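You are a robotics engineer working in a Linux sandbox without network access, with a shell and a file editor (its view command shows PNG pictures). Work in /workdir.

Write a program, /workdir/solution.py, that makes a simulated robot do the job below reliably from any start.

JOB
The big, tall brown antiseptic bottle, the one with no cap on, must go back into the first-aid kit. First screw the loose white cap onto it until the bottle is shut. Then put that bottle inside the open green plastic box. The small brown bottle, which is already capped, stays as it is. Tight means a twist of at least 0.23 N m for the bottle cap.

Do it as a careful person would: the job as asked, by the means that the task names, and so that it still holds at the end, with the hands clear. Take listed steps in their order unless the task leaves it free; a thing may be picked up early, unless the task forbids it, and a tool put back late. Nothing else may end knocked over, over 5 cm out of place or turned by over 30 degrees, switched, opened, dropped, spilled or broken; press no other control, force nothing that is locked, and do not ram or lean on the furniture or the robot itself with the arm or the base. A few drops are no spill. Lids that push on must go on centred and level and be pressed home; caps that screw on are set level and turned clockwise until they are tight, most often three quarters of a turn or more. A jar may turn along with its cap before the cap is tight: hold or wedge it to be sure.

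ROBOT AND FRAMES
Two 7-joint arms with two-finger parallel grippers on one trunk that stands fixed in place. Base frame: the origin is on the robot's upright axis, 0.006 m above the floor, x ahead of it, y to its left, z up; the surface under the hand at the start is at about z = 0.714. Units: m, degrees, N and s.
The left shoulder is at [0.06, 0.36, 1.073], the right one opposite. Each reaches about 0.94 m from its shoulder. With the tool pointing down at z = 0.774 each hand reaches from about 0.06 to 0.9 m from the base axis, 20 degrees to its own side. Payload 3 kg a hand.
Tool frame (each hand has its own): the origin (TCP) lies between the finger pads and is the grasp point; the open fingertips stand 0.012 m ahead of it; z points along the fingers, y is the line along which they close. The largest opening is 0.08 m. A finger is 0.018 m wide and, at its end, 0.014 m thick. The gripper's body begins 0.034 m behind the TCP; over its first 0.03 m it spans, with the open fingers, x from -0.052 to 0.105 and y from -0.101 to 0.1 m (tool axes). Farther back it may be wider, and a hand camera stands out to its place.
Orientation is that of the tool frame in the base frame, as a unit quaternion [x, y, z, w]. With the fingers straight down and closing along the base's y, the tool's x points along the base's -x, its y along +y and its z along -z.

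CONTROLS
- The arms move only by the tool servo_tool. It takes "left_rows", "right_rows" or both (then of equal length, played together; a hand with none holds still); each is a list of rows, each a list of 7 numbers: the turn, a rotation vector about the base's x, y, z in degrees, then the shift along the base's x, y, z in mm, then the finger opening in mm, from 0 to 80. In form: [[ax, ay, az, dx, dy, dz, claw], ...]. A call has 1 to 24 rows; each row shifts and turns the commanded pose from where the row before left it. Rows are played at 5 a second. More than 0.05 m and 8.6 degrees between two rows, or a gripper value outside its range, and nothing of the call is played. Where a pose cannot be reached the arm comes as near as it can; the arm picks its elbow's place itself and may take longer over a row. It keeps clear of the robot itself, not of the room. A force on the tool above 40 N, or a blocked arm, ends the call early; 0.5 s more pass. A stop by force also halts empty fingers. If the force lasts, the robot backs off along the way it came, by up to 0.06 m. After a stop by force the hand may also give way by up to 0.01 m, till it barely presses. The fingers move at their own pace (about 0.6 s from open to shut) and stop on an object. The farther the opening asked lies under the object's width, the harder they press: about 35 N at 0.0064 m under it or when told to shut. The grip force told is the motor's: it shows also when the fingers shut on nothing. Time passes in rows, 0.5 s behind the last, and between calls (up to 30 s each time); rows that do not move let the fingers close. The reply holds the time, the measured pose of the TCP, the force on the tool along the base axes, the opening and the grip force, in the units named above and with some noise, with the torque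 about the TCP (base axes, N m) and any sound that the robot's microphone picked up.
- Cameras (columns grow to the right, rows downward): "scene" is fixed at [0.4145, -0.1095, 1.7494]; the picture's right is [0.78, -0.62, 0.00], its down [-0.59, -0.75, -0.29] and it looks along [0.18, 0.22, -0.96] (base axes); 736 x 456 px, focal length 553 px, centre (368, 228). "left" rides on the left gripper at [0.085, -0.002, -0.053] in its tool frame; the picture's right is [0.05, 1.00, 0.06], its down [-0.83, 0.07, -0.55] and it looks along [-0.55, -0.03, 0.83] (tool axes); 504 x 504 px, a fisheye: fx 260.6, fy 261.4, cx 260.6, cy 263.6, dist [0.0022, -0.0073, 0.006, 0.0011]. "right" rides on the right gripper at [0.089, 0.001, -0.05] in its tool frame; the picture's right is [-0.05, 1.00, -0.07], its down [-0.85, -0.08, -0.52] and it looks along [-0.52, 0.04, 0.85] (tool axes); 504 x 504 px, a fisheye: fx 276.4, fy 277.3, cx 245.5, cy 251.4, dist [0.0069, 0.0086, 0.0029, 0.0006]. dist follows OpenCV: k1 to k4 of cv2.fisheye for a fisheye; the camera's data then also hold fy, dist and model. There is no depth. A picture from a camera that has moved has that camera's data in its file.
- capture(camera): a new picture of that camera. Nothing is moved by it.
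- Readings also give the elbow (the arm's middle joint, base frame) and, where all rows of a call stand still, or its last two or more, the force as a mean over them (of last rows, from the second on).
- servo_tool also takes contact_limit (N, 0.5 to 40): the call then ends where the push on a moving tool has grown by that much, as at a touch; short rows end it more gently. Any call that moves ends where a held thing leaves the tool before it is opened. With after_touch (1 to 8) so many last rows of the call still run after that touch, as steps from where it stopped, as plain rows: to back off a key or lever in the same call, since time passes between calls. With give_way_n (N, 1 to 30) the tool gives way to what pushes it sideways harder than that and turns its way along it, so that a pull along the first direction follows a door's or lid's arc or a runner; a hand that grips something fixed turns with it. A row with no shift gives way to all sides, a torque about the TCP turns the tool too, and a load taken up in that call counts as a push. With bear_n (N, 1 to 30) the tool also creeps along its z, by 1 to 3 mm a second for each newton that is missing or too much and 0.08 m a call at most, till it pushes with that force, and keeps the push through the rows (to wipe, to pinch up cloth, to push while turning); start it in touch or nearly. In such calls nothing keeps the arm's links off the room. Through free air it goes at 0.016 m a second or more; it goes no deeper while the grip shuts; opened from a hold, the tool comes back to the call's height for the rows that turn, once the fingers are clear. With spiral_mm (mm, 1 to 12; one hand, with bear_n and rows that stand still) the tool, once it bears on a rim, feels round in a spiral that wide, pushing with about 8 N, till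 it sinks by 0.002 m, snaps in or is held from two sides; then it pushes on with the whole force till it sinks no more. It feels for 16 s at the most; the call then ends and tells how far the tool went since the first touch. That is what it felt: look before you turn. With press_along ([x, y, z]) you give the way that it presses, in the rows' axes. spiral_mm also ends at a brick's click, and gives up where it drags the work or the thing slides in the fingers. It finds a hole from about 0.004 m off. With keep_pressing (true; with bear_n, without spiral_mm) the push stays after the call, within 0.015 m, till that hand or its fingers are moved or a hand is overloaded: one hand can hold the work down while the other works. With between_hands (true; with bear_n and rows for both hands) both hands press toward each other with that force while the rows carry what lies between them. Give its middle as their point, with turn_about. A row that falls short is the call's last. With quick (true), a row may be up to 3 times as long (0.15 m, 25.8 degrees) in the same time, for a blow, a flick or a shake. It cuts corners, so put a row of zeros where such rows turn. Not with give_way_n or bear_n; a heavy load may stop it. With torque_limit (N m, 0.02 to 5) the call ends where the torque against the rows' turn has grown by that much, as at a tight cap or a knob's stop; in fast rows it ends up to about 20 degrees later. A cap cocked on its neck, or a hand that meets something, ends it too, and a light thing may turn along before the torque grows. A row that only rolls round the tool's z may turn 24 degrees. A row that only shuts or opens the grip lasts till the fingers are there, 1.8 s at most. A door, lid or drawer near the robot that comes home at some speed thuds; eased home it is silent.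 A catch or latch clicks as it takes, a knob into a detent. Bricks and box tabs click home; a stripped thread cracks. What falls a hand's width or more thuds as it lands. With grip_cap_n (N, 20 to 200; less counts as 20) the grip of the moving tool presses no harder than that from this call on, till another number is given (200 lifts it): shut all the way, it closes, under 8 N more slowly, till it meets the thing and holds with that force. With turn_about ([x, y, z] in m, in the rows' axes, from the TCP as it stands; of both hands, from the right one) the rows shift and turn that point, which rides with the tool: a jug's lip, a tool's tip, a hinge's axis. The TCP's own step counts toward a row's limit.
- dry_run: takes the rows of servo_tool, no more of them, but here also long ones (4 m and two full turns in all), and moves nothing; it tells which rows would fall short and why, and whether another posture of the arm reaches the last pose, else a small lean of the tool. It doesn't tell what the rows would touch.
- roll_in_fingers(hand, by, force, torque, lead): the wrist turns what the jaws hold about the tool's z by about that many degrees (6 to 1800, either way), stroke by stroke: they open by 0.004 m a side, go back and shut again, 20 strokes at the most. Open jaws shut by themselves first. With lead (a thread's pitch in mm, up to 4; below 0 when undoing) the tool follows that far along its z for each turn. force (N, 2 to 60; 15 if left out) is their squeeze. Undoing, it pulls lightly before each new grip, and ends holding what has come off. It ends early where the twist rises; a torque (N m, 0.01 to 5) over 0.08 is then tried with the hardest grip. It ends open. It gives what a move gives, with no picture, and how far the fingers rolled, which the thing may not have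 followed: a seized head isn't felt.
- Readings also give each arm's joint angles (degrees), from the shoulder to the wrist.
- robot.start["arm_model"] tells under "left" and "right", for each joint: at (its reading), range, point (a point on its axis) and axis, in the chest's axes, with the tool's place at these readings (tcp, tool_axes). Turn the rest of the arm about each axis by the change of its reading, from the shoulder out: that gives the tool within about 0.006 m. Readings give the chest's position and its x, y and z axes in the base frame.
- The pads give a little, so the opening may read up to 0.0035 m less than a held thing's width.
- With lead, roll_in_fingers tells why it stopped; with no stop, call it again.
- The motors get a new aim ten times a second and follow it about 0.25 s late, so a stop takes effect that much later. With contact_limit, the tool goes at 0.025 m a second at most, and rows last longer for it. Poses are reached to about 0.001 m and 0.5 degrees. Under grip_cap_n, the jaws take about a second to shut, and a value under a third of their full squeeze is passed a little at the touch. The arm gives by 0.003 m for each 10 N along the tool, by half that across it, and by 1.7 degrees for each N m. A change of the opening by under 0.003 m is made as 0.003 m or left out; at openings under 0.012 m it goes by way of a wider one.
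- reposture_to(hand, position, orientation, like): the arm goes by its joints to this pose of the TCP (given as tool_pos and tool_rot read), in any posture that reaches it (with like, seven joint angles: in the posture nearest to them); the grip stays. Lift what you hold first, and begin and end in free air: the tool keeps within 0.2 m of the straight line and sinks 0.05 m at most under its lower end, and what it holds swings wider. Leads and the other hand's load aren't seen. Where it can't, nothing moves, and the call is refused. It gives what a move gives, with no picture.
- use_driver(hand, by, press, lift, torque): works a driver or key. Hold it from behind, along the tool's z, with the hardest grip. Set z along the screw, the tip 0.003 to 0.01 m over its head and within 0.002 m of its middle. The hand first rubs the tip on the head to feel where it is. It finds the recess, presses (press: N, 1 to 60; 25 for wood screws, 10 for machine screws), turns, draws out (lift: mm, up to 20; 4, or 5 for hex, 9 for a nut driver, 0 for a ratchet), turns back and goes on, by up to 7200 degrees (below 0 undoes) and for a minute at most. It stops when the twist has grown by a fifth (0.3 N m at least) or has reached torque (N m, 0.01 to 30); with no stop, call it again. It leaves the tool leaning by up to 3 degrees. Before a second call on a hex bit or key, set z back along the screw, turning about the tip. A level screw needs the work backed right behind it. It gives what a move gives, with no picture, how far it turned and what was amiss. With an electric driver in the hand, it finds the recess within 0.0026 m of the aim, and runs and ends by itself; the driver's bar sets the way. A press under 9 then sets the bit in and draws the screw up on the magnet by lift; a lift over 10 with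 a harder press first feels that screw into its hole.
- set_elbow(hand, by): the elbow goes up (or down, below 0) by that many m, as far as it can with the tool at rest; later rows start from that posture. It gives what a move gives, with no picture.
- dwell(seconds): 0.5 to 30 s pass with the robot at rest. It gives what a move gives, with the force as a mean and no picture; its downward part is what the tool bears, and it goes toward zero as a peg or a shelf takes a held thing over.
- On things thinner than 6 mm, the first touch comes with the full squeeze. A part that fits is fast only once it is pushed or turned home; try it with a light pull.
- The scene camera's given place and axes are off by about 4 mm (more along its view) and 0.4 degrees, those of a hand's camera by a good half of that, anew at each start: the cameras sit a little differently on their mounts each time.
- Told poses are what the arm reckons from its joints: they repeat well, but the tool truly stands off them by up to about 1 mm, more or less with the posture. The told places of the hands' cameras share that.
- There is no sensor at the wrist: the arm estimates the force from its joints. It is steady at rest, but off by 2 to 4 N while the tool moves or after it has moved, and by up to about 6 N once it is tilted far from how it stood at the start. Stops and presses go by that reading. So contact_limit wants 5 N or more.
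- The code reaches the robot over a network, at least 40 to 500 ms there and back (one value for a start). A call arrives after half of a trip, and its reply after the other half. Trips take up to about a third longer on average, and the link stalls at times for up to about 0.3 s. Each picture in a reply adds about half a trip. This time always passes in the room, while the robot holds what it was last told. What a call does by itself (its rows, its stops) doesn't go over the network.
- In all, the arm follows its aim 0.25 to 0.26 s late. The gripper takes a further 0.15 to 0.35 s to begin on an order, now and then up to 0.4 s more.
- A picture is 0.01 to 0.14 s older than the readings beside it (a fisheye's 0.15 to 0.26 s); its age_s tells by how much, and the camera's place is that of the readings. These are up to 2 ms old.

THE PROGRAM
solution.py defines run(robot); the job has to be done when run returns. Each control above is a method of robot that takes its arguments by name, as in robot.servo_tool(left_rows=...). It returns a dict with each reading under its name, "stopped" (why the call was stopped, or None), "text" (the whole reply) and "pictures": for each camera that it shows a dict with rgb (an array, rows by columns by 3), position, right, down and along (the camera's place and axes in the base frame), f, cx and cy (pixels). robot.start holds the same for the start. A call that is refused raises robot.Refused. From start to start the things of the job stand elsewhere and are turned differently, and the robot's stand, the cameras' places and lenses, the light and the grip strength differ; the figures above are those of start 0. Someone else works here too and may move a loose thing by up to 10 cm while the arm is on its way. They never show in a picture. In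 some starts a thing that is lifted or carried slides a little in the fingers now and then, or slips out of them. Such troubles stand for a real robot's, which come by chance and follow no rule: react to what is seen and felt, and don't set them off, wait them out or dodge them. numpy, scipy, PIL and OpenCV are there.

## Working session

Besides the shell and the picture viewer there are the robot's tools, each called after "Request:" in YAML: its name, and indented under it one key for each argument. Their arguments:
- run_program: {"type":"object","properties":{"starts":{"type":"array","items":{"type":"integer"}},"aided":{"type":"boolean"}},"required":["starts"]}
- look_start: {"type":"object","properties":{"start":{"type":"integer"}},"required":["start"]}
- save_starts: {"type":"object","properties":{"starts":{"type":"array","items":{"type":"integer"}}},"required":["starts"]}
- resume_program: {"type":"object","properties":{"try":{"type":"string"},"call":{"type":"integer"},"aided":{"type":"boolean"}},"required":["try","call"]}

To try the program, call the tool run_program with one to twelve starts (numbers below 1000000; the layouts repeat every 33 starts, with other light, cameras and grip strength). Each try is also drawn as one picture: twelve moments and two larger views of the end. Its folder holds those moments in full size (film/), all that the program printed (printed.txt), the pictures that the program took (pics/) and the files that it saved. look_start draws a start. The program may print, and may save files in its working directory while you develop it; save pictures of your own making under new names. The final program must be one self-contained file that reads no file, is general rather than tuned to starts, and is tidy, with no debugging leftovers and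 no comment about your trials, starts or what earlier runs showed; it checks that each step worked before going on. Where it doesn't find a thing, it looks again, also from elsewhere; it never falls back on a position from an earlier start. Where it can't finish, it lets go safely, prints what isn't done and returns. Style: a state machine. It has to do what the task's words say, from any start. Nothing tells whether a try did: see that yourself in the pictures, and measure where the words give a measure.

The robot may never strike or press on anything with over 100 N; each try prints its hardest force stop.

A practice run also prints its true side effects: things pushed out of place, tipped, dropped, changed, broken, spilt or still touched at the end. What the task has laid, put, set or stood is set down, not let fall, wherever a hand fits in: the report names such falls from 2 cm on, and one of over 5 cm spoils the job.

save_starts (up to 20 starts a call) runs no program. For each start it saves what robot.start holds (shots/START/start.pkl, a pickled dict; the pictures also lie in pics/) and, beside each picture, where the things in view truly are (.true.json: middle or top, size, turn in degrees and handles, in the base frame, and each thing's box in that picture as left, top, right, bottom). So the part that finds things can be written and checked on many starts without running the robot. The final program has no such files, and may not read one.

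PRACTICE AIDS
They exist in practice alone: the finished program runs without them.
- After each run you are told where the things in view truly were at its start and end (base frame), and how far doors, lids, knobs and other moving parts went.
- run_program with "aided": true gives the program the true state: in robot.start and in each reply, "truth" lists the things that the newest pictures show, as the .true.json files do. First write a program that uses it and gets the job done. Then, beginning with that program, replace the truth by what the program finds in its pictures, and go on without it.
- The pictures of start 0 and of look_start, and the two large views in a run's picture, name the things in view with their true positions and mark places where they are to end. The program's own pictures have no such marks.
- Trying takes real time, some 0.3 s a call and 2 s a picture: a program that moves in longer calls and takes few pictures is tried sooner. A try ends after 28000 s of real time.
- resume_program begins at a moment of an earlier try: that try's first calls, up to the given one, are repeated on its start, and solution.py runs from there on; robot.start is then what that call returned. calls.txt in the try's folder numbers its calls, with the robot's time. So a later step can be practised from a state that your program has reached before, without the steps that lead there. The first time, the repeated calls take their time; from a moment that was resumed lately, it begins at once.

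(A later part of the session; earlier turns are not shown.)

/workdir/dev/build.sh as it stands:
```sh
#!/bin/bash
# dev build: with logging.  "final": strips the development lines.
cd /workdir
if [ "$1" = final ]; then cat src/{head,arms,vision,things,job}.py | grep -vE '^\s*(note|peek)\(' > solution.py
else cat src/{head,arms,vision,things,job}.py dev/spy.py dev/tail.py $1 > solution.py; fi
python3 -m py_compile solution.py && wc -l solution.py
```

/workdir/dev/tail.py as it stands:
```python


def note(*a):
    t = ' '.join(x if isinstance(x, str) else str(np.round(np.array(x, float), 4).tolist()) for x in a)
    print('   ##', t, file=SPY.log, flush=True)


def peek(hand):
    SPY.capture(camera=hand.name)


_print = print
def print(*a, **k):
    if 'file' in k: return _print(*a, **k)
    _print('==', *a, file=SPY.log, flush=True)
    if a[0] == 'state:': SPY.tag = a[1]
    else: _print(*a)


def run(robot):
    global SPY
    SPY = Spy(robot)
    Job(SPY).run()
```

View /workdir/runs/055_start4027/film.png

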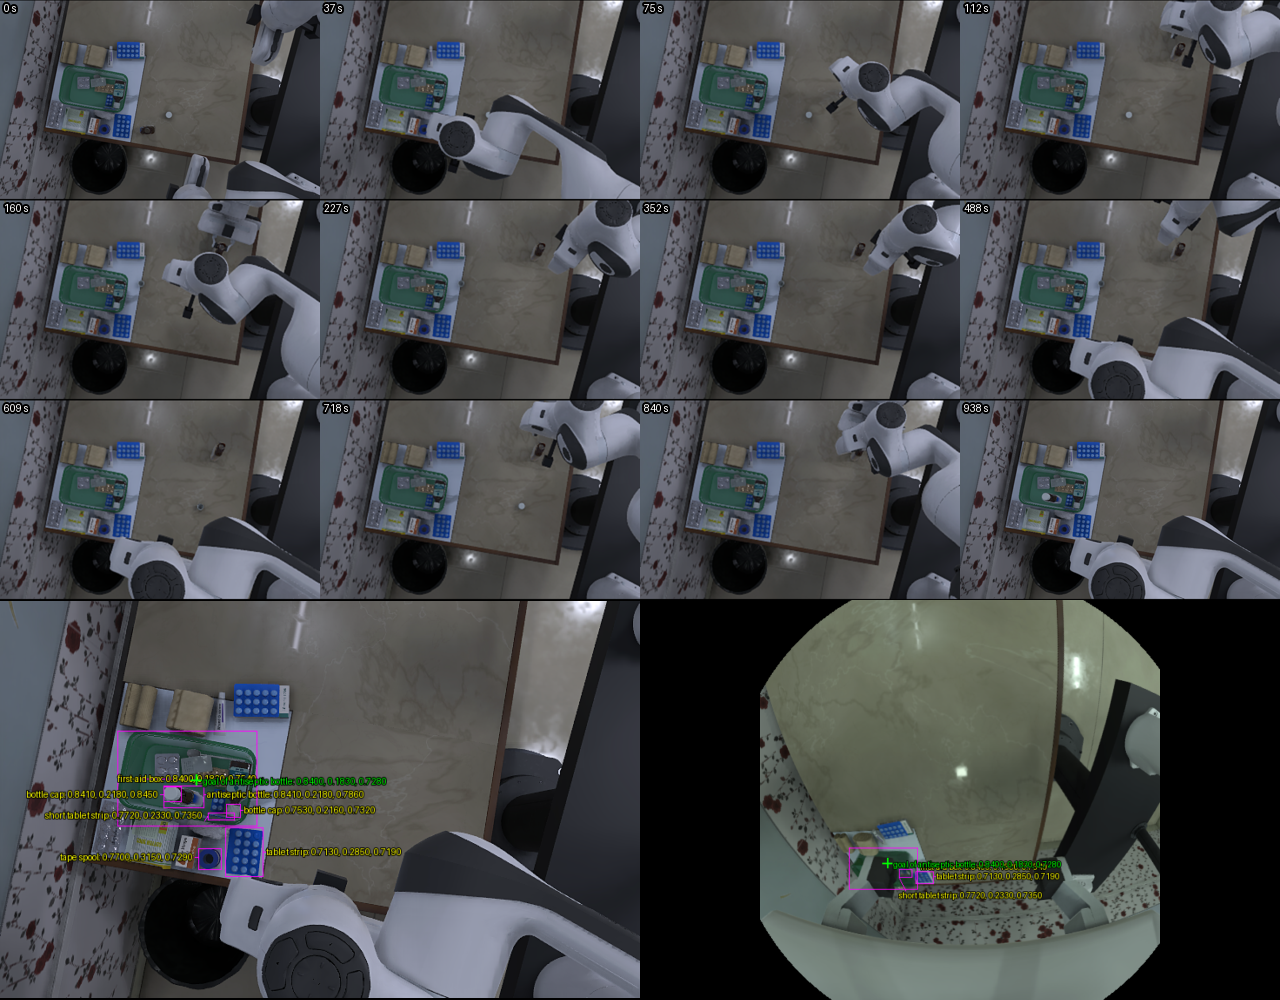

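```bash
cd /workdir && dev/build.sh final && awk 'length>120' solution.py; python3 dev/lint.py | grep -v "unused local"; grep -nE "truth|TRUE_|NEAR\b|open\(|imwrite|\.save|note\(|peek\(" solution.py; cp -r src dev/src_v5; cp solution.py dev/final_v5.py; sed -n 1,480p solution.py
```

```text
1271 solution.py
unused []
self attrs undefined {'_replace'}
"""Screws the loose cap onto the tall antiseptic bottle and stands the bottle in the first-aid box.

The bottle is stood on a clear patch of the table, where the right hand holds it while the left hand seats the
cap and turns it tight. The left hand then carries it to a bare part of the box's floor. The steps are the states
of a state machine (class Job); each one checks its outcome and names the state that follows.
"""
from collections import Counter
from copy import copy
from typing import NamedTuple

import cv2
import numpy as np
from scipy import ndimage
from scipy.spatial.transform import Rotation

UP = np.array([0.0, 0.0, 1.0])


def heading(degrees):
    return np.array([np.cos(np.radians(degrees)), np.sin(np.radians(degrees)), 0.0])


def bearing(vector):
    return float(np.degrees(np.arctan2(vector[1], vector[0])))


def wrap(degrees, period=360.0):
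    return (degrees + period / 2) % period - period / 2


def norm(vectors):
    return np.linalg.norm(vectors, axis=-1)


def apart(places, other):
    """The level distance."""
    return norm((places - other)[..., :2])


def unit(vectors):
    return vectors / (norm(vectors)[..., None] + 1e-12)


def turned(degrees):
    return Rotation.from_euler("z", degrees, degrees=True).as_matrix()


def laid(degrees):
    """The axes of a thing that lies with its top toward that heading."""
    return np.column_stack([heading(degrees + 90), UP, heading(degrees)])


def lattice(*axes):
    return np.stack(np.meshgrid(*axes, indexing="ij"), axis=-1)


# ---------------------------------------------------------------- arms

# Resting pose of each hand: position, azimuth, joint angles.
REST = {"left": ((0.56, 0.30, 1.12), 90.0, (4, -8, 2, 120, 0, 68, -83)),
        "right": ((0.56, -0.36, 1.12), 270.0, (0, -8, 0, 120, 0, 68, -90))}


def attitude(azimuth, lean=0.0):
    """Tool axes with the camera toward azimuth and the fingers leaning that way from straight down."""
    out, a = heading(azimuth), np.radians(lean)
    x, z = out * np.cos(a) + UP * np.sin(a), out * np.sin(a) - UP * np.cos(a)
    return np.column_stack([x, np.cross(z, x), z])


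class Pose(NamedTuple):
    """A pose of the tool in which the jaws close along a level line."""
    pos: np.ndarray
    azimuth: float
    lean: float = 0.0

    @property
    def axes(self):
        return attitude(self.azimuth, self.lean)

    def raised(self, height):
        return self._replace(pos=self.pos + UP * height)

    def backed(self, distance):
        return self._replace(pos=self.pos - self.axes[:, 2] * distance)


def nearest_pass(way, place):
    """How near a way through some poses comes to a place."""
    return min(apart(np.linspace(start.pos, end.pos), place).min() for start, end in zip(way, way[1:]))


class Clinging(Exception):
    """A hand cannot leave without taking along what it has set down."""


class Hand:
    """One arm. While it carries something, taken_at is the pose where it took it."""

    def __init__(self, robot, readings, name):
        self.robot, self.readings, self.name = robot, readings, name
        self.rest, self.mid_azimuth, self.rest_joints = REST[name]
        self.camera_offset = np.zeros(3)
        self.claw, self.taken_at, self.let_go_at, self.missed = 80.0, None, None, []
        self.resync()

    pos = property(lambda self: np.array(self.readings[self.name + "_tool_pos"]))
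    axes = property(lambda self: Rotation.from_quat(self.readings[self.name + "_tool_rot"]).as_matrix())
    width = property(lambda self: self.readings[self.name + "_gripper_width"])
    empty = property(lambda self: self.width < 0.015)
    squeeze = property(lambda self: self.readings[self.name + "_grip_force"])
    twist = property(lambda self: self.readings[self.name + "_torque"][2])

    def wrapped(self, azimuth):
        """The same azimuth, counted within the wrist's range."""
        return self.mid_azimuth + wrap(azimuth - self.mid_azimuth)

    def resync(self):
        """Takes the measured pose as the commanded one."""
        self.goal, self.goal_axes = self.pos, self.axes
        _, y, z = self.goal_axes.T
        self.azimuth = self.wrapped(bearing(y) + 90)
        self.lean = np.degrees(np.arctan2(z @ heading(self.azimuth), -z[2]))

    def call(self, control, **arguments):
        reply = getattr(self.robot, control)(**arguments)
        self.readings.update(reply)
        return reply

    def play(self, rows, **options):
        return self.call("servo_tool", **{self.name + "_rows": rows}, **options)

    def rows_to(self, pos, azimuth, lean, step, turn):
        """Rows to a pose, each with the pose it commands. Rounding is carried from row to row."""
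        swing = np.hypot(azimuth - self.azimuth, lean - self.lean)
        count = int(max(1, np.ceil(norm(pos - self.goal) / step), np.ceil(swing / turn)))
        at, axes, rows = self.goal, self.goal_axes, []
        for share in np.arange(1, count + 1) / count:
            wanted = attitude(self.azimuth + share * (azimuth - self.azimuth), self.lean + share * (lean - self.lean))
            spin = Rotation.from_matrix(wanted @ axes.T).as_rotvec(degrees=True)
            spin = (spin * min(1.0, 8.4 / (norm(spin) + 1e-9))).round(1)
            shift = ((self.goal + share * (pos - self.goal) - at) * 1000).round(1)
            at, axes = at + shift / 1000, Rotation.from_rotvec(spin, degrees=True).as_matrix() @ axes
            rows.append(([*map(float, spin), *map(float, shift), self.claw], at, axes))
        return rows

    def move(self, pos, azimuth=None, lean=None, step=0.04, turn=7.5, **options):
        """Goes straight to a pose. Returns False if the move ended early or fell short."""
        azimuth = self.azimuth if azimuth is None else self.wrapped(azimuth)
        lean = self.lean if lean is None else lean
        rows = self.rows_to(np.asarray(pos, float), azimuth, lean, step, turn)
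        for first in range(0, len(rows), 24):
            part = rows[first:first + 24]
            reply = self.play([row for row, _, _ in part], **options)
            if reply["stopped"] or "out of reach" in reply["text"]:
                self.resync()
                return False
            _, self.goal, self.goal_axes = part[-1]
        self.azimuth, self.lean = azimuth, lean
        return True

    def settle(self, pos, azimuth=None, lean=None, within=0.0005):
        """Moves to a pose in free air and trims what the arm misses it by."""
        if not self.move(pos, azimuth, lean, step=0.02):
            return False
        for _ in range(4):
            miss = self.pos - pos
            if norm(miss[:2]) < within and abs(miss[2]) < 0.001:
                break
            self.goal = self.goal + 0.6 * miss
            self.move(pos)
        return True

    def reaches(self, *poses):
        """Whether the arm could go through those poses, one after the other."""
        ghost, rows = copy(self), []
        for pos, azimuth, lean in poses:
            rows += ghost.rows_to(pos, self.wrapped(azimuth), lean, step=0.2, turn=50)
            _, ghost.goal, ghost.goal_axes = rows[-1]
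            ghost.azimuth, ghost.lean = self.wrapped(azimuth), lean
        reply = self.robot.dry_run(**{self.name + "_rows": [row for row, _, _ in rows]})
        return "every row is in reach" in reply["text"]

    def jaws(self, opening_mm, force=200):
        """Opens or shuts the jaws and returns the opening once they have come to rest."""
        self.claw = float(opening_mm)
        for _ in range(3):
            self.play([[0, 0, 0, 0, 0, 0, self.claw]], grip_cap_n=force)
            if abs(self.width * 1000 - self.claw) < 2 or (self.claw == 0 and self.squeeze > 10):
                break
        return self.width

    def grip(self, size, force=200):
        """Closes gently on a thing of about that size and returns the width held."""
        if self.width > size + 0.014:
            self.jaws(round(size * 1000) + 10)
        self.jaws(0, 20)
        return self.jaws(0, force) if force > 20 else self.width

    def press(self, newtons, rows=4, **options):
        """Creeps along the fingers until the tool pushes with that force."""
        self.play([[0, 0, 0, 0, 0, 0, self.claw]] * rows, bear_n=newtons, **options)
        self.goal = self.pos

    def travel(self, pos, azimuth, lean=0.0, over=0.0):
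        """Goes to a pose; a longer way is covered no lower than over."""
        if apart(pos, self.goal) > 0.08:
            if self.goal[2] < over - 0.01 and not self.move([*self.goal[:2], over]):
                return False
            if pos[2] < over - 0.01 and not self.move([*pos[:2], over], azimuth, lean):
                return False
        return self.move(pos, azimuth, lean)

    def pick_up(self, grip, size, force=200):
        """Goes along the fingers to a pose and shuts them. If they hold nothing of that size, they draw back."""
        self.claw = min(80.0, round(size * 1000) + 30.0)
        if norm(self.goal - grip.pos) > 0.002 and self.move(*grip.backed(0.03)):
            self.move(*grip, step=0.005, contact_limit=12)
        if norm(self.pos - grip.pos) < 0.005 and abs(self.grip(size, force) - size) < 0.004:
            self.taken_at = grip
            return True
        self.missed.append(grip)
        self.let_go()
        return False

    def carry(self, lift, *way):
        """Lifts the load and takes it along over some poses. Returns whether it got there in the fingers."""
        return (self.move(*self.taken_at.raised(lift), step=min(0.025, lift / 4))
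                and all(self.move(*pose.raised(lift), step=0.008, turn=4) for pose in way))

    def set_down(self, rest, tall=False):
        """Lowers the load, if it is still held, until it rests at about that pose, and lets go."""
        if not self.empty and self.move([*rest.pos[:2], self.goal[2]], rest.azimuth, rest.lean, step=0.015):
            if self.goal[2] < rest.pos[2] + 0.035 or self.move(*rest.raised(0.03), step=0.015):
                self.move(*rest.raised(-0.001), step=0.002, contact_limit=8)
        self.let_go(tall and not self.empty)

    def let_go(self, tall=False):
        """Opens the jaws and draws back. A tall thing leaves room to feel whether it has come off the pads."""
        if self.taken_at and self.empty:
            print(f"The load has slipped out of the {self.name} hand.")
        self.let_go_at = self.pos
        self.jaws(min(80, round(self.width * 1000) + 24))
        if tall:
            self.work_loose()
        self.move(self.goal - self.goal_axes[:, 2] * 0.06, step=0.015)
        self.claw, self.taken_at = 80.0, None

    def work_loose(self):
        """A standing thing that clings to a pad keeps the open hand from sinking: it is turned until it comes off."""
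        start, azimuth = self.pos, self.azimuth
        for turn in (0, *(35, -10, 15, -35) * 6):
            self.move(start - UP * 0.004, azimuth + turn)
            if self.pos[2] < start[2] - 0.0015:
                return
        raise Clinging

    def park(self):
        """Goes up and to the side, from where the camera overlooks the table, and unwinds the arm."""
        if norm(self.goal - self.rest) < 0.002:
            return
        self.travel(np.array(self.rest), self.mid_azimuth, over=self.rest[2] - 0.16)
        if np.abs(np.subtract(self.readings[self.name + "_joint angles"], self.rest_joints)).max() > 20:
            try:
                self.call("reposture_to", hand=self.name, position=list(self.rest), like=list(self.rest_joints),
                          orientation=Rotation.from_matrix(attitude(self.mid_azimuth)).as_quat().tolist())
            except self.robot.Refused:
                return
            self.resync()


# ---------------------------------------------------------------- pictures

# Weights on the logarithms of red, green and blue that make a thing stand out from its surroundings.
AMBER = (0.6, -0.2, -0.4)
BROWN = (0.5, -0.5, -0.7)
PALE = (-0.5, 0.3, 1.0)
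GREY = (-1.3, 0.0, 1.3)
GREEN = (-1.0, 1.3, -0.3)
DARK = (-0.3, -0.4, -0.3)


class View:
    """A picture with the pose of its camera."""

    def __init__(self, picture, hand=None):
        self.lens, self.hand, self.maps = picture, hand, {}
        self.tone = np.log(cv2.GaussianBlur(np.asarray(picture["rgb"], np.float32), (0, 0), 0.8) + 10)
        self.axes = np.column_stack([picture[key] for key in ("right", "down", "along")])
        self.eye = np.array(picture["position"], float)
        if hand:
            self.tool_pos, self.tool_axes, self.opening = hand.pos, hand.axes, hand.width
            self.eye += hand.axes @ hand.camera_offset

    def since(self, earlier):
        """A picture that is dark where this one differs from an earlier one of the same fixed camera."""
        view, change = copy(self), self.tone - earlier.tone
        view.tone, view.maps = -cv2.GaussianBlur(np.abs(change - np.median(change, axis=(0, 1))), (0, 0), 1.5), {}
        return view

    def project(self, points):
        """Columns, rows and angles off the optical axis."""
        lens = self.lens
        x, y, z = np.moveaxis((points - self.eye) @ self.axes, -1, 0)
        radius = np.hypot(x, y) + 1e-12
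        angle = np.arctan2(radius, z)
        if lens.get("model") == "fisheye":
            spread = angle * np.polyval([*lens["dist"][::-1], 1.0], angle ** 2) / radius
        else:
            spread = 1 / np.maximum(z, 1e-6)
        return lens["f"] * x * spread + lens["cx"], lens.get("fy", lens["f"]) * y * spread + lens["cy"], angle

    def sample(self, points, cue):
        if cue not in self.maps:
            self.maps[cue] = self.tone @ np.float32(cue)
        columns, rows, _ = self.project(points)
        return ndimage.map_coordinates(self.maps[cue], [rows, columns], order=1, mode="nearest")

    def fall(self, points, gaps, cue):
        """By how much the cue falls across each point."""
        return self.sample(points - gaps, cue) - self.sample(points + gaps, cue)

    def sees(self, points):
        """Which points lie in the picture and are not hidden by the camera's own gripper."""
        columns, rows, angle = self.project(points)
        height, width, _ = self.tone.shape
        seen = (angle < 1.0) & (columns > 3) & (columns < width - 4) & (rows > 3) & (rows < height - 4)
        if self.hand:
            eye, local = (self.eye - self.tool_pos) @ self.tool_axes, (points - self.tool_pos) @ self.tool_axes
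            for plane in (0.010, -0.010):
                share = (eye[0] - plane) / np.maximum(eye[0] - local[..., 0], 1e-6)
                aside = np.abs(eye[1] + share * (local[..., 1] - eye[1])) - self.opening / 2
                ahead = eye[2] + share * (local[..., 2] - eye[2])
                finger = (ahead < 0.013) & (np.abs(aside - 0.006 + 0.7 * np.minimum(ahead + 0.002, 0)) < 0.009)
                seen &= ~((share < 1) & (finger | (ahead < -0.036)))
        return seen

    def pixel(self, points):
        """The size of a pixel at those points."""
        return norm(points - self.eye) / self.lens["f"]

    def edges(self, points, normals, cue, reach):
        """How far along each normal the cue falls most steeply, and by how much."""
        pixel = self.pixel(points)
        count = int(max(4, 2 * reach / pixel.mean()))
        steps = np.arange(-count - 3, count + 4) / 2
        profile = self.sample(points[:, None] + (pixel[:, None] * steps)[..., None] * normals[:, None], cue)
        fall = profile[:, :-4] - profile[:, 4:]
        best = 1 + np.argmax((fall * (1 - 2 * (steps[2:-2] / count) ** 2))[:, 1:-1], axis=1)
        before, peak, after = (fall[np.arange(len(best)), best + k] for k in (-1, 0, 1))
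        fine = np.clip((after - before) / np.maximum(2 * (2 * peak - before - after), 1e-6), -1, 1)
        return (steps[best + 2] + fine / 2) * pixel, peak

    def spots(self, centres, radius, margin, cue):
        """How far a ball at each centre stands out from a ring round it; 0 where it is out of sight."""
        across = unit(np.cross(centres - self.eye, self.axes[:, 1]))
        along = np.cross(across, unit(centres - self.eye))
        ways = [np.cos(a) * across + np.sin(a) * along for a in np.radians(np.arange(0, 360, 36))]
        inner = np.sort([self.sample(centres + 0.5 * radius * way, cue) for way in ways[::2]], axis=0)
        outer = np.sort([self.sample(centres + (radius + margin) * way, cue) for way in ways], axis=0)
        return (inner[1] - outer[-3]) * self.sees(centres)


class Border:
    """The border of a patch: a path in mm that runs anticlockwise round it, seen from the side that it faces."""

    def __init__(self, cue, path, faces=None):
        path = np.array(path) / 1000
        legs = [np.linspace(start, end, 2 + int(norm(end - start) / 0.002))[:-1] for start, end in zip(path, path[1:])]
        path = np.vstack([*legs, path[-1]])
        self.cue, self.faces = cue, faces
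        self.points, self.tangents = (path[1:] + path[:-1]) / 2, np.diff(path, axis=0)

    def trace(self, eye):
        rays = unit(eye - self.points)
        shown = np.full(len(rays), True) if self.faces is None else rays @ self.faces > 0.12
        return self.points[shown], unit(np.cross(self.tangents, rays))[shown]


class Solid:
    """A stack of rings, of which the silhouette shows."""

    def __init__(self, cue, rings):
        rings = np.array(rings, float)
        levels = np.linspace(rings[0, 0], rings[-1, 0], 2 + int((rings[-1, 0] - rings[0, 0]) / 4))
        mesh = np.array([ring(*(np.interp(level, rings[:, 0], column) for column in rings.T))[:-1] for level in levels])
        mesh = np.concatenate([mesh[:1] * UP, mesh, mesh[-1:] * UP]) / 1000
        beside = np.roll(mesh, -1, axis=1)
        faces = unit(np.cross(beside[:-1] - mesh[1:], beside[1:] - mesh[:-1]))
        level_edges = ((mesh + beside)[1:-1] / 2, faces[:-1], faces[1:])
        rising_edges = ((mesh[1:-2] + mesh[2:-1]) / 2, faces[1:-1], np.roll(faces, 1, axis=1)[1:-1])
        self.cue = cue
        self.points, self.first, self.second = (np.concatenate(pair).reshape(-1, 3)
                                                for pair in zip(level_edges, rising_edges))

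    def trace(self, eye):
        one, other = (np.sum(faces * (eye - self.points), axis=1, keepdims=True) for faces in (self.first, self.second))
        shown = (one * other < 0)[:, 0]
        return self.points[shown], unit(self.first * np.abs(other) + self.second * np.abs(one))[shown]


def ring(level, length, width=None, corner=None):
    """A closed path round a circle, or round a rounded rectangle with those half sides."""
    width, corner = width or length, corner or length
    ways = np.array([heading(angle)[:2] for angle in range(1, 360, 2)])
    path = np.vstack([[length, 0], np.sign(ways) * [length - corner, width - corner] + corner * ways, [length, 0]])
    run = np.r_[0, np.cumsum(norm(np.diff(path, axis=0)))]
    marks = np.linspace(0, run[-1], 49)
    return np.column_stack([np.interp(marks, run, path[:, 0]), np.interp(marks, run, path[:, 1]), np.full(49, level)])


class Thing:
    """A model at a pose. Its support is the share of its outline that each picture bears out."""

    def __init__(self, parts, origin, axes=np.eye(3)):
        self.parts, self.origin, self.axes = parts, np.array(origin, float), axes
        self.scale, self.support, self.contrast = 1.0, np.zeros(1), 0.0

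    yaw = property(lambda self: bearing(self.axes[:, 0]))
    axis = property(lambda self: self.axes[:, 2])
    upright = property(lambda self: self.axis[2] > 0.5)
    lying = property(lambda self: abs(self.axis[2]) <= 0.5)

    def outlines(self, view):
        """For each part: the outline points in sight, their outward normals and its cue."""
        for part in self.parts:
            points, normals = part.trace((view.eye - self.origin) @ self.axes / self.scale)
            points, normals = self.origin + self.scale * points @ self.axes.T, normals @ self.axes.T
            seen = view.sees(points)
            if seen.any():
                yield points[seen], normals[seen], part.cue

    def search(self, views, reach, rise=0.0, turns=(0,), step=0.002):
        """Moves to the nearby place and turn where the outline shows the most contrast."""
        level, upward = (step * np.arange(-round(span / step), round(span / step) + 1) for span in (reach, rise))
        shifts, options = lattice(level, level, upward).reshape(-1, 1, 3), []
        for turn in turns:
            posed = Thing(self.parts, self.origin, turned(turn) @ self.axes)
            total, count = np.zeros(len(shifts)), 20
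            for view in views:
                for points, normals, cue in posed.outlines(view):
                    gaps = (normals * np.maximum(0.7 * step, 1.2 * view.pixel(points))[:, None])[::2]
                    total += np.tanh(view.fall(points[::2] + shifts, gaps, cue) / 0.25).sum(axis=1)
                    count += len(gaps)
            options.append((total.max() / np.sqrt(count), self.origin + shifts[total.argmax(), 0], posed.axes))
        self.contrast, self.origin, self.axes = max(options, key=lambda option: option[0])
        return self

    def fit(self, views, rise=0.0, turn=0.0, tilt=0.0, scale=0.02, reach=0.003):
        """Draws the outline onto the pictures' edges. Rise, turn, tilt and scale say how uncertain these are."""
        freedom, change = np.array([0.05, 0.05, rise, tilt, tilt, turn, scale]), np.zeros(7)
        for span in reach * np.array([1, 1, 0.6, 0.4, 0.4]):
            slopes, misses, falls = self.measure(views, span)
            slopes, step = slopes * freedom, np.zeros(7)
            for tolerance in (4, 2, 1, 0.6):
                weights = np.clip(falls / 0.15, 0, 1) ** 2 / (1 + ((misses - slopes @ step) / tolerance) ** 2) / 4
                weighted = slopes.T * weights
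                step = np.linalg.solve(weighted @ slopes + np.eye(7), weighted @ misses - change)
            change += step
            step *= freedom
            self.origin, self.scale = self.origin + step[:3], self.scale * (1 + step[6])
            self.axes = Rotation.from_rotvec(step[3:6]).as_matrix() @ self.axes
        self.support = np.array([self.support_in(view) for view in views])
        return self

    def support_in(self, view):
        _, misses, falls = self.measure([view], 0.0015)
        return np.sum((falls > 0.06) & (np.abs(misses) < 1.3)) / max(len(falls), 30)

    def measure(self, views, span):
        """For each outline point: how it moves with the pose, how many pixels its edge lies off, and its contrast."""
        found = [(np.zeros((0, 7)), [], [])]
        for view in views:
            for points, normals, cue in self.outlines(view):
                misses, falls = view.edges(points, normals, cue, span)
                arms, pixel = points - self.origin, np.maximum(view.pixel(points), 0.0005)
                slopes = np.column_stack([normals, np.cross(arms, normals), np.sum(arms * normals, axis=1)])
                found.append((slopes / pixel[:, None], misses / pixel, falls))
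        return map(np.concatenate, zip(*found))
```

```bash
cd /workdir && cat src/things.py | grep -vE '^\s*(note|peek)\('
```

```text
# ---------------------------------------------------------------- things

BOTTLE_HEIGHT, CAPPED_HEIGHT, CAP_HEIGHT, BOX_HEIGHT = 0.1315, 0.1365, 0.0205, 0.074
NECK_WIDTH, CAP_WIDTH, BODY_WIDTH, BODY_LENGTH, BODY_MIDDLE = 0.0175, 0.023, 0.030, 0.052, 0.055


def label(side, half_width, bottom, top):
    """The sides and the top of a label that bends round one of the bottle's wide faces."""
    corners = [(-1, bottom)] + [(share, top) for share in np.linspace(-1, 1, 9)] + [(1, bottom)]
    path = [(side * share * half_width, side * (15.5 - 3 * abs(share) ** 3), level) for share, level in corners]
    return Border(PALE, path, np.array([0, side, 0]))


# Models, in mm: lists of the parts whose outlines show in a picture.
PAD = np.array([(9.2, 42.5, 8.7), (9.2, 48.5, 8.7), (9.2, 48.5, -5.2), (-9.2, 48.5, -5.2), (-9.2, 42.5, -5.2)])
PADS = [Border(DARK, PAD[::-1]), Border(DARK, PAD * [1, -1, 1])]
LABELS = [label(-1, 22.3, 45, 78), label(1, 21.3, 40, 71.5)]
MOUTH = [Border(AMBER, ring(0, 8.1), UP)]
CAP_TOP = [Border(PALE, ring(0, 11.5), UP)]
BOTTLE = [Border(AMBER, ring(BOTTLE_HEIGHT * 1000, 8.1), UP), *LABELS]
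CAPPED = [Border(PALE, ring(CAPPED_HEIGHT * 1000, 11.5), UP), *LABELS]
CAP = [Solid(GREY, [(-10.25, 11.5), (10.25, 11.5)])]
CAP_HOLLOW = [Border(DARK, ring(-10.25, 8.8)[::-1], -UP)]
FALLEN = [Solid(BROWN, [(1, 23, 12, 10), (4, 24.5, 13.5, 11), (84, 24.5, 13.5, 11), (93, 22, 13, 11),
                        (101, 17, 11.5, 10), (109, 8.5, 8.5, 8.5), (116, 8.5, 8.5, 8.5)]), *LABELS]
BOX = [Solid(GREEN, [(0, 105, 60, 20), (66, 112, 67, 25), (70, 116.5, 71, 28), (74, 116.5, 71, 28)])]


def best_first(things):
    return sorted(things, key=lambda thing: -thing.contrast)


def best_borne_out(things, least):
    """The thing with the most support, or None if that is too little."""
    things = [thing for thing in things if thing.support.mean() > least]
    return max(things, key=lambda thing: thing.support.mean(), default=None)


def green_box(views, area):
    """The box that pictures of the whole table show, or None."""
    places, shifts = area.places, Area(UP * BOX_HEIGHT / 2, 0.05, 0.05, 0.05).places.reshape(-1, 3)
    score = sum(np.clip(view.sample(places + shift, GREEN) - np.median(view.sample(places, GREEN)), 0, 0.4)
                * view.sees(places + shift) for view in views for shift in shifts)
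    guesses = best_first(Thing(BOX, place, turned(yaw)).search(views, 0.072, 0, (0, 5), 0.008)
                         for place in area.peaks(score, 2) for yaw in range(-90, 90, 10))[:5]
    return best_borne_out([guess.search(views, 0.008, 0.012, step=0.004)
                           .fit(views, rise=0.003, turn=0.2, scale=0.01, reach=0.012) for guess in guesses], 0.44)


def sight_box(view, near, axes):
    """The box that one picture shows about where it is expected, or None."""
    box = Thing(BOX, near, axes).search([view], 0.12, 0, range(-30, 31, 6), 0.006).fit([view], turn=0.2, reach=0.008)
    return box if box.support[0] > 0.45 else None


def outside(box, points):
    """How far points lie outside the box; below 0 within it."""
    return np.max(np.abs((points - box.origin) @ box.axes) - [0.117, 0.071, BOX_HEIGHT], axis=-1)


def likely_caps(views, area):
    """Places where a cap may stand on its rim."""
    tops = area.places + UP * CAP_HEIGHT
    score = sum(np.clip(ndimage.maximum_filter(view.spots(tops, 0.0115, 0.006, PALE), 3), -0.1, 0.3) for view in views)
    guesses = best_first(Thing(CAP_TOP, place + UP * CAP_HEIGHT).search(views, 0.009, 0.009, step=0.003)
                         for place in area.peaks(ndimage.gaussian_filter(score, 1), 8))
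    return [top.origin for top in guesses[:2]]


def strayed_caps(views, changes, area):
    """Places where a cap may have come to rest, on any face."""
    middles = area.places + UP * CAP_HEIGHT / 2
    score = sum(np.clip(ndimage.maximum_filter(view.spots(middles, 0.013, 0.007, GREY), 3), 0, 0.25) for view in views)
    score += np.clip(5 * changes.spots(middles, 0.012, 0.014, DARK), 0, 1)
    return area.peaks(ndimage.gaussian_filter(score, 1), 4)


def cap_pose(views, near, least):
    """The loose cap that pictures from several sides show within a good hand's width of a place, or None."""
    area = Area(near, 0.12, 0.12, 0.003)
    score = sum(np.clip(view.spots(area.places, 0.013, 0.007, GREY), 0, 0.25) for view in views)
    guesses = [Thing(CAP, place, axes) for place in [near, *area.peaks(ndimage.gaussian_filter(score, 1), 3)]
               for axes in [np.eye(3), *map(laid, range(0, 180, 45))]]
    for guess in guesses:
        guess.search(views, 0.012, 0.012, (-15, 0, 15), 0.003).fit(views, rise=0.01, turn=0.2, scale=0)
    cap = best_borne_out([guess for guess in guesses if colourless(views, guess)], least)
    if cap and not points_to_top(views, cap):
        cap.axes = cap.axes * [1, -1, -1]
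    return cap or upturned_cap(views, near)


def upturned_cap(views, near):
    """The cap that stands on its top at a place, or None. Its hollow shows on a pale ground, too."""
    cap = Thing(CAP_HOLLOW, near, np.diag([1.0, -1.0, -1.0])).search(views, 0.014, 0.012).fit(views, rise=0.01)
    return cap if cap.support.mean() > 0.75 and colourless(views, cap) else None


def colourless(views, cap):
    """Whether the rims at both ends of a supposed cap are white or grey."""
    rims = (cap.origin + ring(level, 10.3) @ cap.axes.T / 1000 for level in (-10.25, 10.25))
    return all(np.median([view.sample(rim, GREY) for view in views]) < 0.55 for rim in rims)


def points_to_top(views, cap):
    """Whether the cap's axis points to its closed end. The open end is darker in the middle than at the rim."""
    view = max(views, key=lambda view: abs(unit(view.eye - cap.origin) @ cap.axis))
    end = np.sign((view.eye - cap.origin) @ cap.axis)
    middle, rim = (np.median(view.sample(cap.origin + ring(end * 10.25, radius) @ cap.axes.T / 1000, DARK))
                   for radius in (5, 10.3))
    return (middle > rim + 0.21) != (end > 0)


def slide_in_fingers(view, middle):
    """How far a held cap hangs below where its middle should be."""
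    def contrast(drop):
        return sum(np.tanh(10 * np.abs(view.fall(points, 0.0006 * normals, DARK))).mean()
                   for points, normals, _ in Thing(CAP, middle - UP * drop).outlines(view))

    return max(np.arange(-0.002, 0.016, 0.0005), key=contrast)


def likely_bottles(views, area, model):
    shoulders, tops, cue = area.places + UP * 0.095, area.places + UP * BOTTLE_HEIGHT, model[0].cue
    score = sum(np.clip(view.spots(shoulders, 0.014, 0.02, BROWN), -0.05, 0.4)
                + np.clip(ndimage.maximum_filter(view.spots(tops, 0.008, 0.007, cue), 5), 0, 0.4) for view in views)
    return best_first(Thing(model, place).search(views, 0.012, 0.009, range(0, 360, 20), 0.003)
                      for place in area.peaks(ndimage.gaussian_filter(score, 1), 8))[:2]


def laid_bottle(place, way, roll):
    """A bottle that lies with its body over a place, on a wide face or, rolled by a quarter turn, on a narrow one."""
    height = (BODY_LENGTH if roll % 180 else BODY_WIDTH) / 2
    return Thing(FALLEN, place + UP * height - heading(way) * BODY_MIDDLE, laid(way) @ turned(roll))


def lying_size(bottle):
    """How high a lying bottle is, and how wide."""
    return (BODY_LENGTH, BODY_WIDTH) if abs(bottle.axes[2, 0]) > 0.7 else (BODY_WIDTH, BODY_LENGTH)


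def likely_fallen_bottles(views, changes, area):
    def best_at(place):
        return best_first(laid_bottle(place, way, roll).search(views, 0.04, step=0.005)
                          for way in range(0, 360, 15) for roll in (0, 90))[0]

    middles = area.places + UP * 0.02
    browns = [view.sample(middles, BROWN) - np.median(view.sample(middles[area.open], BROWN)) for view in views]
    score = np.clip(changes.sample(middles, DARK), 0, 0.5) + np.clip(np.median(browns, axis=0), 0, 0.5)
    return best_first(map(best_at, area.peaks(ndimage.gaussian_filter(score, 5), 8)))[:2]


def fallen_bottle(views, place, way):
    """The bottle that lies over a place, about along that heading, or None."""
    options = [laid_bottle(place, way + turn, roll).search(views, 0.027, 0.006, (-8, -4, 0, 4, 8), 0.003)
               .fit(views, rise=0.01, turn=0.2, tilt=0.05, scale=0) for turn in (0, 180) for roll in range(0, 360, 90)]
    return best_borne_out(options, 0.4)


def sight(view, disc, near):
    """The disc that one picture shows within a good hand's width of where it is expected, or None."""
    area = Area(near, 0.12, 0.12, 0.003)
    area.open = apart(area.places, near) < 0.115
    places = [near, *area.peaks(view.spots(area.places, norm(disc[0].points[0]), 0.005, disc[0].cue), 6)]
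    found = [Thing(disc, place).search([view], 0.006).fit([view], scale=0.06) for place in places]
    found = [thing for thing in found if thing.support[0] > 0.65 and abs(thing.scale - 1) < 0.15]
    return max(found, key=lambda thing: thing.support[0] - norm(thing.origin - near), default=None)


def roughness(views, area):
    """How sharply the colour changes from place to place, as most of the pictures have it."""
    def slope(view, cue):
        return ndimage.gaussian_gradient_magnitude(view.sample(area.places, cue), 1)

    return np.median([np.hypot(slope(view, PALE), slope(view, GREEN)) for view in views], axis=0)


def table_top(views, area, box):
    """Marks the places on the table: the hull of the largest plain patch and the box."""
    patches, _ = ndimage.label(ndimage.maximum_filter(roughness(views, area), 3) < 0.06)
    known = (patches == np.bincount(patches[patches > 0], minlength=1).argmax()) | (outside(box, area.places) < 0.04)
    hull = cv2.convexHull(np.argwhere(known.T).astype(np.int32))
    return ndimage.maximum_filter(cv2.fillConvexPoly(np.zeros(known.shape, np.uint8), hull, 1), 9) > 0


def bare_table(views, wanted, bottle):
    """The place near a wanted one that has the least round it, the bottle aside."""
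    area = Area(wanted, 0.12, 0.12, 0.004)
    area.open = apart(area.places, wanted) < 0.04
    taken = (roughness(views, area) > 0.08) & (apart(area.places, bottle) > 0.08)
    return area.best(-ndimage.uniform_filter(taken * 1.0, 35) - apart(area.places, wanted))


def bare_floor(view, box):
    """The place on the box's floor that leaves the most room round a bottle standing lengthwise."""
    floor = Area(UP * 0.003, 0.1, 0.058, 0.002)
    floor.places = box.origin + box.scale * floor.places @ box.axes.T
    green = view.sample(floor.places, GREEN)
    bare = ndimage.median_filter((green > np.percentile(green, 70) - 0.15) & (roughness([view], floor) < 0.06), 3)
    room = sum(ndimage.uniform_filter(bare * 1.0, (27 + more, 15 + more), mode="constant") for more in range(0, 12, 2))
    return floor.best(room - norm(floor.places[..., :2]))
```

```bash
cd /workdir && cat src/job.py | grep -vE '^\s*(note|peek)\(' | sed -n 1,300p
```

```text
# ---------------------------------------------------------------- the job

MOST_VISITS = 30            # of any one state
MOST_LOOKS = 7              # over the whole table, in one search
TABLE_GUESS = 0.72          # only until the cameras have measured it
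CLEAR = 0.23                # above the table: here a hand passes over everything, the other hand's hold included
FARTHEST = 0.75             # ahead of the base, for a hand that looks down on something
ELBOW_ROOM = 0.19           # between the standing bottle and a hand that works down at the table
LOWEST = 0.0135             # of the TCP above the table, with the fingers straight down
LOWEST_LEANING = 0.017
SEATED_HEIGHT = 0.140       # of the cap's top when it rests on the thread
TIGHT, TWIST_NOISE = 0.23, 0.04     # N m
CAP_FORCE = 25              # N: enough to turn the cap, and gentle on its thin wall
OVER_RIM = BOX_HEIGHT + 0.028
TIPPING = 45.0              # the azimuth at which the left wrist leans freely both ways
LEFT_SHOULDER = np.array([0.06, 0.36, 1.073])

# Leans and swings of the hand that takes the bottle to the box; a lean lengthens the reach.
CARRYING = ((40, 0), (30, 0), (40, -12), (50, 0), (30, 12), (20, 0), (50, -15))
# The gripper's foremost points, in tool axes.
HULL = np.vstack([lattice([-0.05, 0.05], np.linspace(-0.1, 0.1, 5), [-0.034]).reshape(-1, 3), [0.105, 0, -0.034],
                  [0, 0.04, 0], [0, -0.04, 0]])

# Where pictures are taken. Lookouts: ahead of and outward from the resting poses. The others: swing, offset, height.
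LOOKOUTS = ((0.0, 0.0), (-0.12, -0.1), (0.12, -0.05), (0.0, -0.17), (-0.1, 0.06))
CLOSE_ROUND = ((-40, 0.03, 0.10), (40, 0.03, 0.10), (0, 0.0, 0.075))
HIGH_ROUND = ((-70, 0.055, 0.16), (0, 0.055, 0.16), (70, 0.055, 0.16))


class Job:
    """The state machine. Each state is a method that returns the next state, or None at the end."""

    def __init__(self, robot):
        readings = dict(robot.start)
        self.robot, self.left, self.right = robot, Hand(robot, readings, "left"), Hand(robot, readings, "right")
        self.table, self.views, self.looks = TABLE_GUESS, [], 0
        self.first_views = self.table_top = None
        self.box = self.bottle = self.cap = None
        self.work_spot = self.spare_spot = self.next_stand = self.mouth = self.cap_top = self.berth = self.stow = None
        self.holding = self.shut = False

    def run(self):
        state, visits = self.prepare, Counter()
        while state:
            visits[state] += 1
            print("state:", state.__name__)
            try:
                stuck = (visits[state] > MOST_VISITS or self.looks > MOST_LOOKS) and state != self.plan
                state = self.give_up(f"{state.__name__} keeps failing") if stuck else state()
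            except self.robot.Refused as refusal:
                state = self.give_up(f"a call was refused ({refusal})")
            except Clinging:
                state = self.report("the bottle clings to an open finger")

    # ------------------------------------------------------------ looking

    def above(self, place, height):
        return np.array([place[0], place[1], self.table + height])

    def picture(self, camera):
        return self.robot.capture(camera=camera)["pictures"][camera]

    def look(self, hand):
        hand.call("dwell", seconds=0.5)
        return View(self.picture(hand.name), hand)

    def overview(self):
        """Takes pictures of the whole table; within one search, each time from other places."""
        ahead, outward = LOOKOUTS[self.looks % len(LOOKOUTS)]
        for hand in sorted((self.left, self.right), key=lambda hand: -abs(hand.pos[1])):
            lookout = hand.rest + heading(0) * ahead + heading(hand.mid_azimuth) * outward
            hand.travel(lookout, hand.mid_azimuth, over=self.table + CLEAR)
        self.views = [self.look(self.left), self.look(self.right), View(self.picture("scene"))]
        self.first_views, self.looks = self.first_views or self.views, self.looks + 1

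    def changes(self):
        """What the scene camera shows as changed since its first picture, or None if that is the only one."""
        return None if self.views is self.first_views else self.views[-1].since(self.first_views[-1])

    def search_area(self):
        """The table. Until the bottle may have come there, the box is left out, and at first what lies round it."""
        area = copy(self.table_top)
        area.places = area.places * [1, 1, 0] + UP * self.table
        if not self.shut:
            in_front = area.places[..., 0] < self.box.origin[0] - 0.05
            area.open = area.open & (outside(self.box, area.places) > 0) & (in_front | (self.looks > 1))
        return area

    def look_from(self, hand, near, swing, offset, height, farthest=FARTHEST):
        azimuth = hand.mid_azimuth + swing
        x, y, z = near + heading(azimuth) * offset + UP * height
        hand.travel(np.array([min(x, farthest), y, z]), azimuth, over=self.table + CLEAR)
        return self.look(hand)

    def go_round(self, hand, near, stations, farthest=FARTHEST):
        return [self.look_from(hand, near, *station, farthest) for station in stations]

    def spot(self, hand, disc, near):
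        """Looks for a disc from a safe height and returns its middle, or None."""
        over, swing = self.above(near, CLEAR), (180 - hand.mid_azimuth) / 2
        seen = (sight(self.look_from(hand, over, 0, 0, 0), disc, near)
                or sight(self.look_from(hand, over + heading(hand.mid_azimuth) * 0.06, swing, 0, 0.06), disc, near))
        return seen.origin if seen else None

    def study(self, hand, disc, near):
        """Measures a level disc from three sides. Returns its middle, or None, and the pictures."""
        views = self.go_round(hand, near, CLOSE_ROUND)
        thing = Thing(disc, near).search(views, 0.016, 0.018).fit(views, rise=0.02, scale=0.04)
        sure = thing.support.min() > 0.5 and thing.support.mean() > 0.72 and abs(thing.scale - 1) < 0.12
        return thing.origin if sure else None, views

    def measure_cap(self, near):
        """The loose cap near a place, or None. An unclear sighting counts only after a search for a better one."""
        near, before_box = self.above(near, CAP_HEIGHT / 2), self.box.origin[0] - 0.165
        views = self.go_round(self.nearer_hand(near), near, HIGH_ROUND, min(before_box, FARTHEST))
        cap = cap_pose(views, near, 0.68 if self.looks < 2 else 0.55)
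        return cap if cap and outside(self.box, cap.origin) > 0 else None

    def bottle_top(self):
        """The disc that tops the bottle now, its height and its width."""
        return (CAP_TOP, CAPPED_HEIGHT, CAP_WIDTH) if self.shut else (MOUTH, BOTTLE_HEIGHT, NECK_WIDTH)

    def measure_bottle(self, near):
        """The bottle that stands near a place, or None."""
        disc, height, _ = self.bottle_top()
        hand = self.nearer_hand(near)
        for _ in range(2):
            top = self.spot(hand, disc, self.above(near, height))
            if top is None:
                return None
            exact, views = self.study(hand, disc, top)
            if exact is not None:
                foot, model = exact - UP * height, CAPPED if self.shut else BOTTLE
                turn = Thing(model, foot).search(views, 0, 0, range(0, 360, 4)).fit(views, turn=0.2, scale=0)
                return Thing(model, foot, turn.axes)
        return None

    def measure_fallen_bottle(self, guess):
        middle = guess.origin + guess.axis * BODY_MIDDLE
        views = self.go_round(self.nearer_hand(middle), middle, HIGH_ROUND)
        return fallen_bottle(views, self.above(middle, 0), bearing(guess.axis))

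    # ------------------------------------------------------------ moving

    def make_way(self, hand):
        (self.right if hand is self.left else self.left).park()
        return hand

    def nearer_hand(self, place):
        return self.make_way(self.left if place[1] > -0.1 else self.right)

    def approach(self, hand, grip):
        return hand.travel(*grip.backed(0.07).raised(0.01), over=self.table + CLEAR)

    def clears_box(self, pose):
        return outside(self.box, pose.pos + HULL @ pose.axes.T).min() > 0.005

    def misses(self, place, azimuth):
        """How often a grip at that place, with the jaws along that line, has failed."""
        return sum(norm(grip.pos - place) < 0.012 and abs(wrap(grip.azimuth - azimuth, 180)) < 20
                   for grip in self.left.missed + self.right.missed)

    def choose_move(self, start, end, azimuths, turn):
        """The hand and its two poses for the easiest move that is in reach and clears the box, or None."""
        def strain(option):
            hand, *poses = option
            return 5 * self.misses(start, poses[0].azimuth) + sum(
                abs(azimuth - hand.mid_azimuth) / 180 + lean / 20 + 3 * apart(pos, hand.rest)
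                for pos, azimuth, lean in poses)

        options = [(hand, Pose(start, hand.wrapped(azimuth), lean), Pose(end, hand.wrapped(azimuth + turn), lean))
                   for hand in (self.left, self.right) for azimuth in azimuths for lean in (0, 35)]
        for hand, grip, rest in sorted(options, key=strain):
            if self.clears_box(grip) and self.make_way(hand).reaches(grip.backed(0.07), grip, rest):
                return hand, grip, rest
        return None

    def fetch(self, thing, middle, height, width, sides, force):
        """Brings a thing to the spare spot; one that lies is turned so that it can be tipped up there."""
        turn = np.clip(wrap(TIPPING - bearing(thing.axis)), -120, 120) if thing.lying else 0
        first, step = (bearing(thing.axis), 360 / sides) if thing.lying else (self.box.yaw, 45)
        move = self.choose_move(middle, self.above(self.spare_spot, height), first + np.arange(0, 360, step), turn)
        if move:
            hand, grip, rest = move
            passes_bottle = self.bottle.upright and nearest_pass([grip, rest], self.bottle.origin) < 0.15
            if self.approach(hand, grip) and hand.pick_up(grip, width, force):
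                hand.set_down(rest if hand.carry(0.16 if passes_bottle else 0.055, rest) else grip)
                thing.origin = thing.origin + hand.let_go_at - grip.pos
        return bool(move)

    def release(self):
        """Ends the right hand's hold on the bottle."""
        hand = self.right
        hand.move(hand.goal + UP * 0.0015)
        hand.jaws(80)
        hand.move(hand.goal - hand.goal_axes[:, 2] * 0.08)
        hand.park()
        self.holding = False

    def stroke(self, height, turn, force):
        """Turns the cap clockwise by one stroke of the wrist. Returns the twist at its end, as both hands feel it."""
        hand, middle, grip = self.left, self.right.azimuth - 178, np.array([*self.cap_top[:2], height - 0.004])
        hand.claw = 34.0
        if norm(hand.goal - grip) > 0.005:
            hand.settle(grip, middle + turn / 2)
        hand.move(grip, middle + turn / 2)
        hand.jaws(0, force)
        hand.move(grip, middle - turn / 2, turn=5)
        loaded = hand.twist - self.right.twist
        hand.jaws(34)
        return (loaded - hand.twist + self.right.twist) / 2

    # ------------------------------------------------------------ states that find things

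    def prepare(self):
        """Parks the hands and corrects each camera's place by where it sees its own pads."""
        for hand in sorted((self.left, self.right), key=lambda hand: -abs(hand.pos[1])):
            hand.park()
            views = [View(self.look(hand).lens)]
            pads = Thing(PADS, hand.pos, hand.axes).search(views, 0.008, 0.008)
            pads.fit(views, rise=0.05, turn=0.005, tilt=0.005, scale=0)
            if pads.support[0] > 0.7:
                hand.camera_offset = (hand.pos - pads.origin) @ hand.axes
        return self.find_box

    def find_box(self):
        self.overview()
        self.box = green_box(self.views, Area(self.above((0.65, 0), 0), 0.39, 0.51, 0.015))
        if not self.box:
            return self.find_box
        return self.plan if self.table_top else self.find_table

    def find_table(self):
        near, far = 0.18, self.box.origin[0] + 0.1
        self.table_top = Area(self.above(((near + far) / 2, -0.08), 0), (far - near) / 2, 0.52, 0.004)
        self.table_top.open = table_top(self.views, self.table_top, self.box)
        return self.plan

    def find_cap(self):
        area, changes = self.search_area(), self.changes()
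        for guess in (strayed_caps(self.views, changes, area) if changes else []) + likely_caps(self.views, area):
            self.cap = self.measure_cap(guess)
            if self.cap:
                return self.plan
        self.overview()
        return self.find_cap

    def find_bottle(self):
        area, changes = self.search_area(), self.changes()
        standing = likely_bottles(self.views, area, CAPPED if self.shut else BOTTLE)
        fallen = likely_fallen_bottles(self.views, changes, area) if changes else []
        for guess in best_first(standing + fallen):
            self.bottle = self.measure_bottle(guess.origin) if guess.upright else self.measure_fallen_bottle(guess)
            if self.bottle:
                return self.plan
        self.overview()
        return self.find_bottle

    def check_cap(self):
        """Looks for the loose cap where it was last, then all over the table."""
        if self.holding:
            self.release()
        self.cap = self.measure_cap(self.cap.origin)
        if not self.cap:
            self.overview()
        return self.plan

    def check_bottle(self):
        """Looks for the bottle where it was last, then all over the table."""
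        if self.holding:
            self.release()
        self.bottle = self.measure_bottle(self.bottle.origin)
        if not self.bottle:
            self.overview()
        return self.plan

    def plan(self):
        """Chooses the next step by how the bottle and the cap were last seen."""
        if not self.cap:
            return self.find_cap
        if not self.bottle:
            return self.find_bottle
        foot, self.looks = self.bottle.origin, 0
        if self.work_spot is None:
            return self.choose_spots
        if self.shut and outside(self.box, foot + np.outer([0, CAPPED_HEIGHT], self.bottle.axis * [1, 1, 0])).max() < 0:
            return self.finish
        if self.bottle.lying:
            return self.raise_bottle if self.can_be_tipped(self.bottle) else self.fetch_bottle
        if not self.shut and not self.cap_at_hand():
            return self.clear_cap
        if apart(foot, self.work_spot) > 0.03 or abs(wrap(self.bottle.yaw - 90, 180)) > 12:
            self.next_stand = self.work_spot
            return self.stand_bottle
        self.table = foot[2]
        return self.choose_berth if self.shut else self.hold_bottle

    def can_be_tipped(self, thing):
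```

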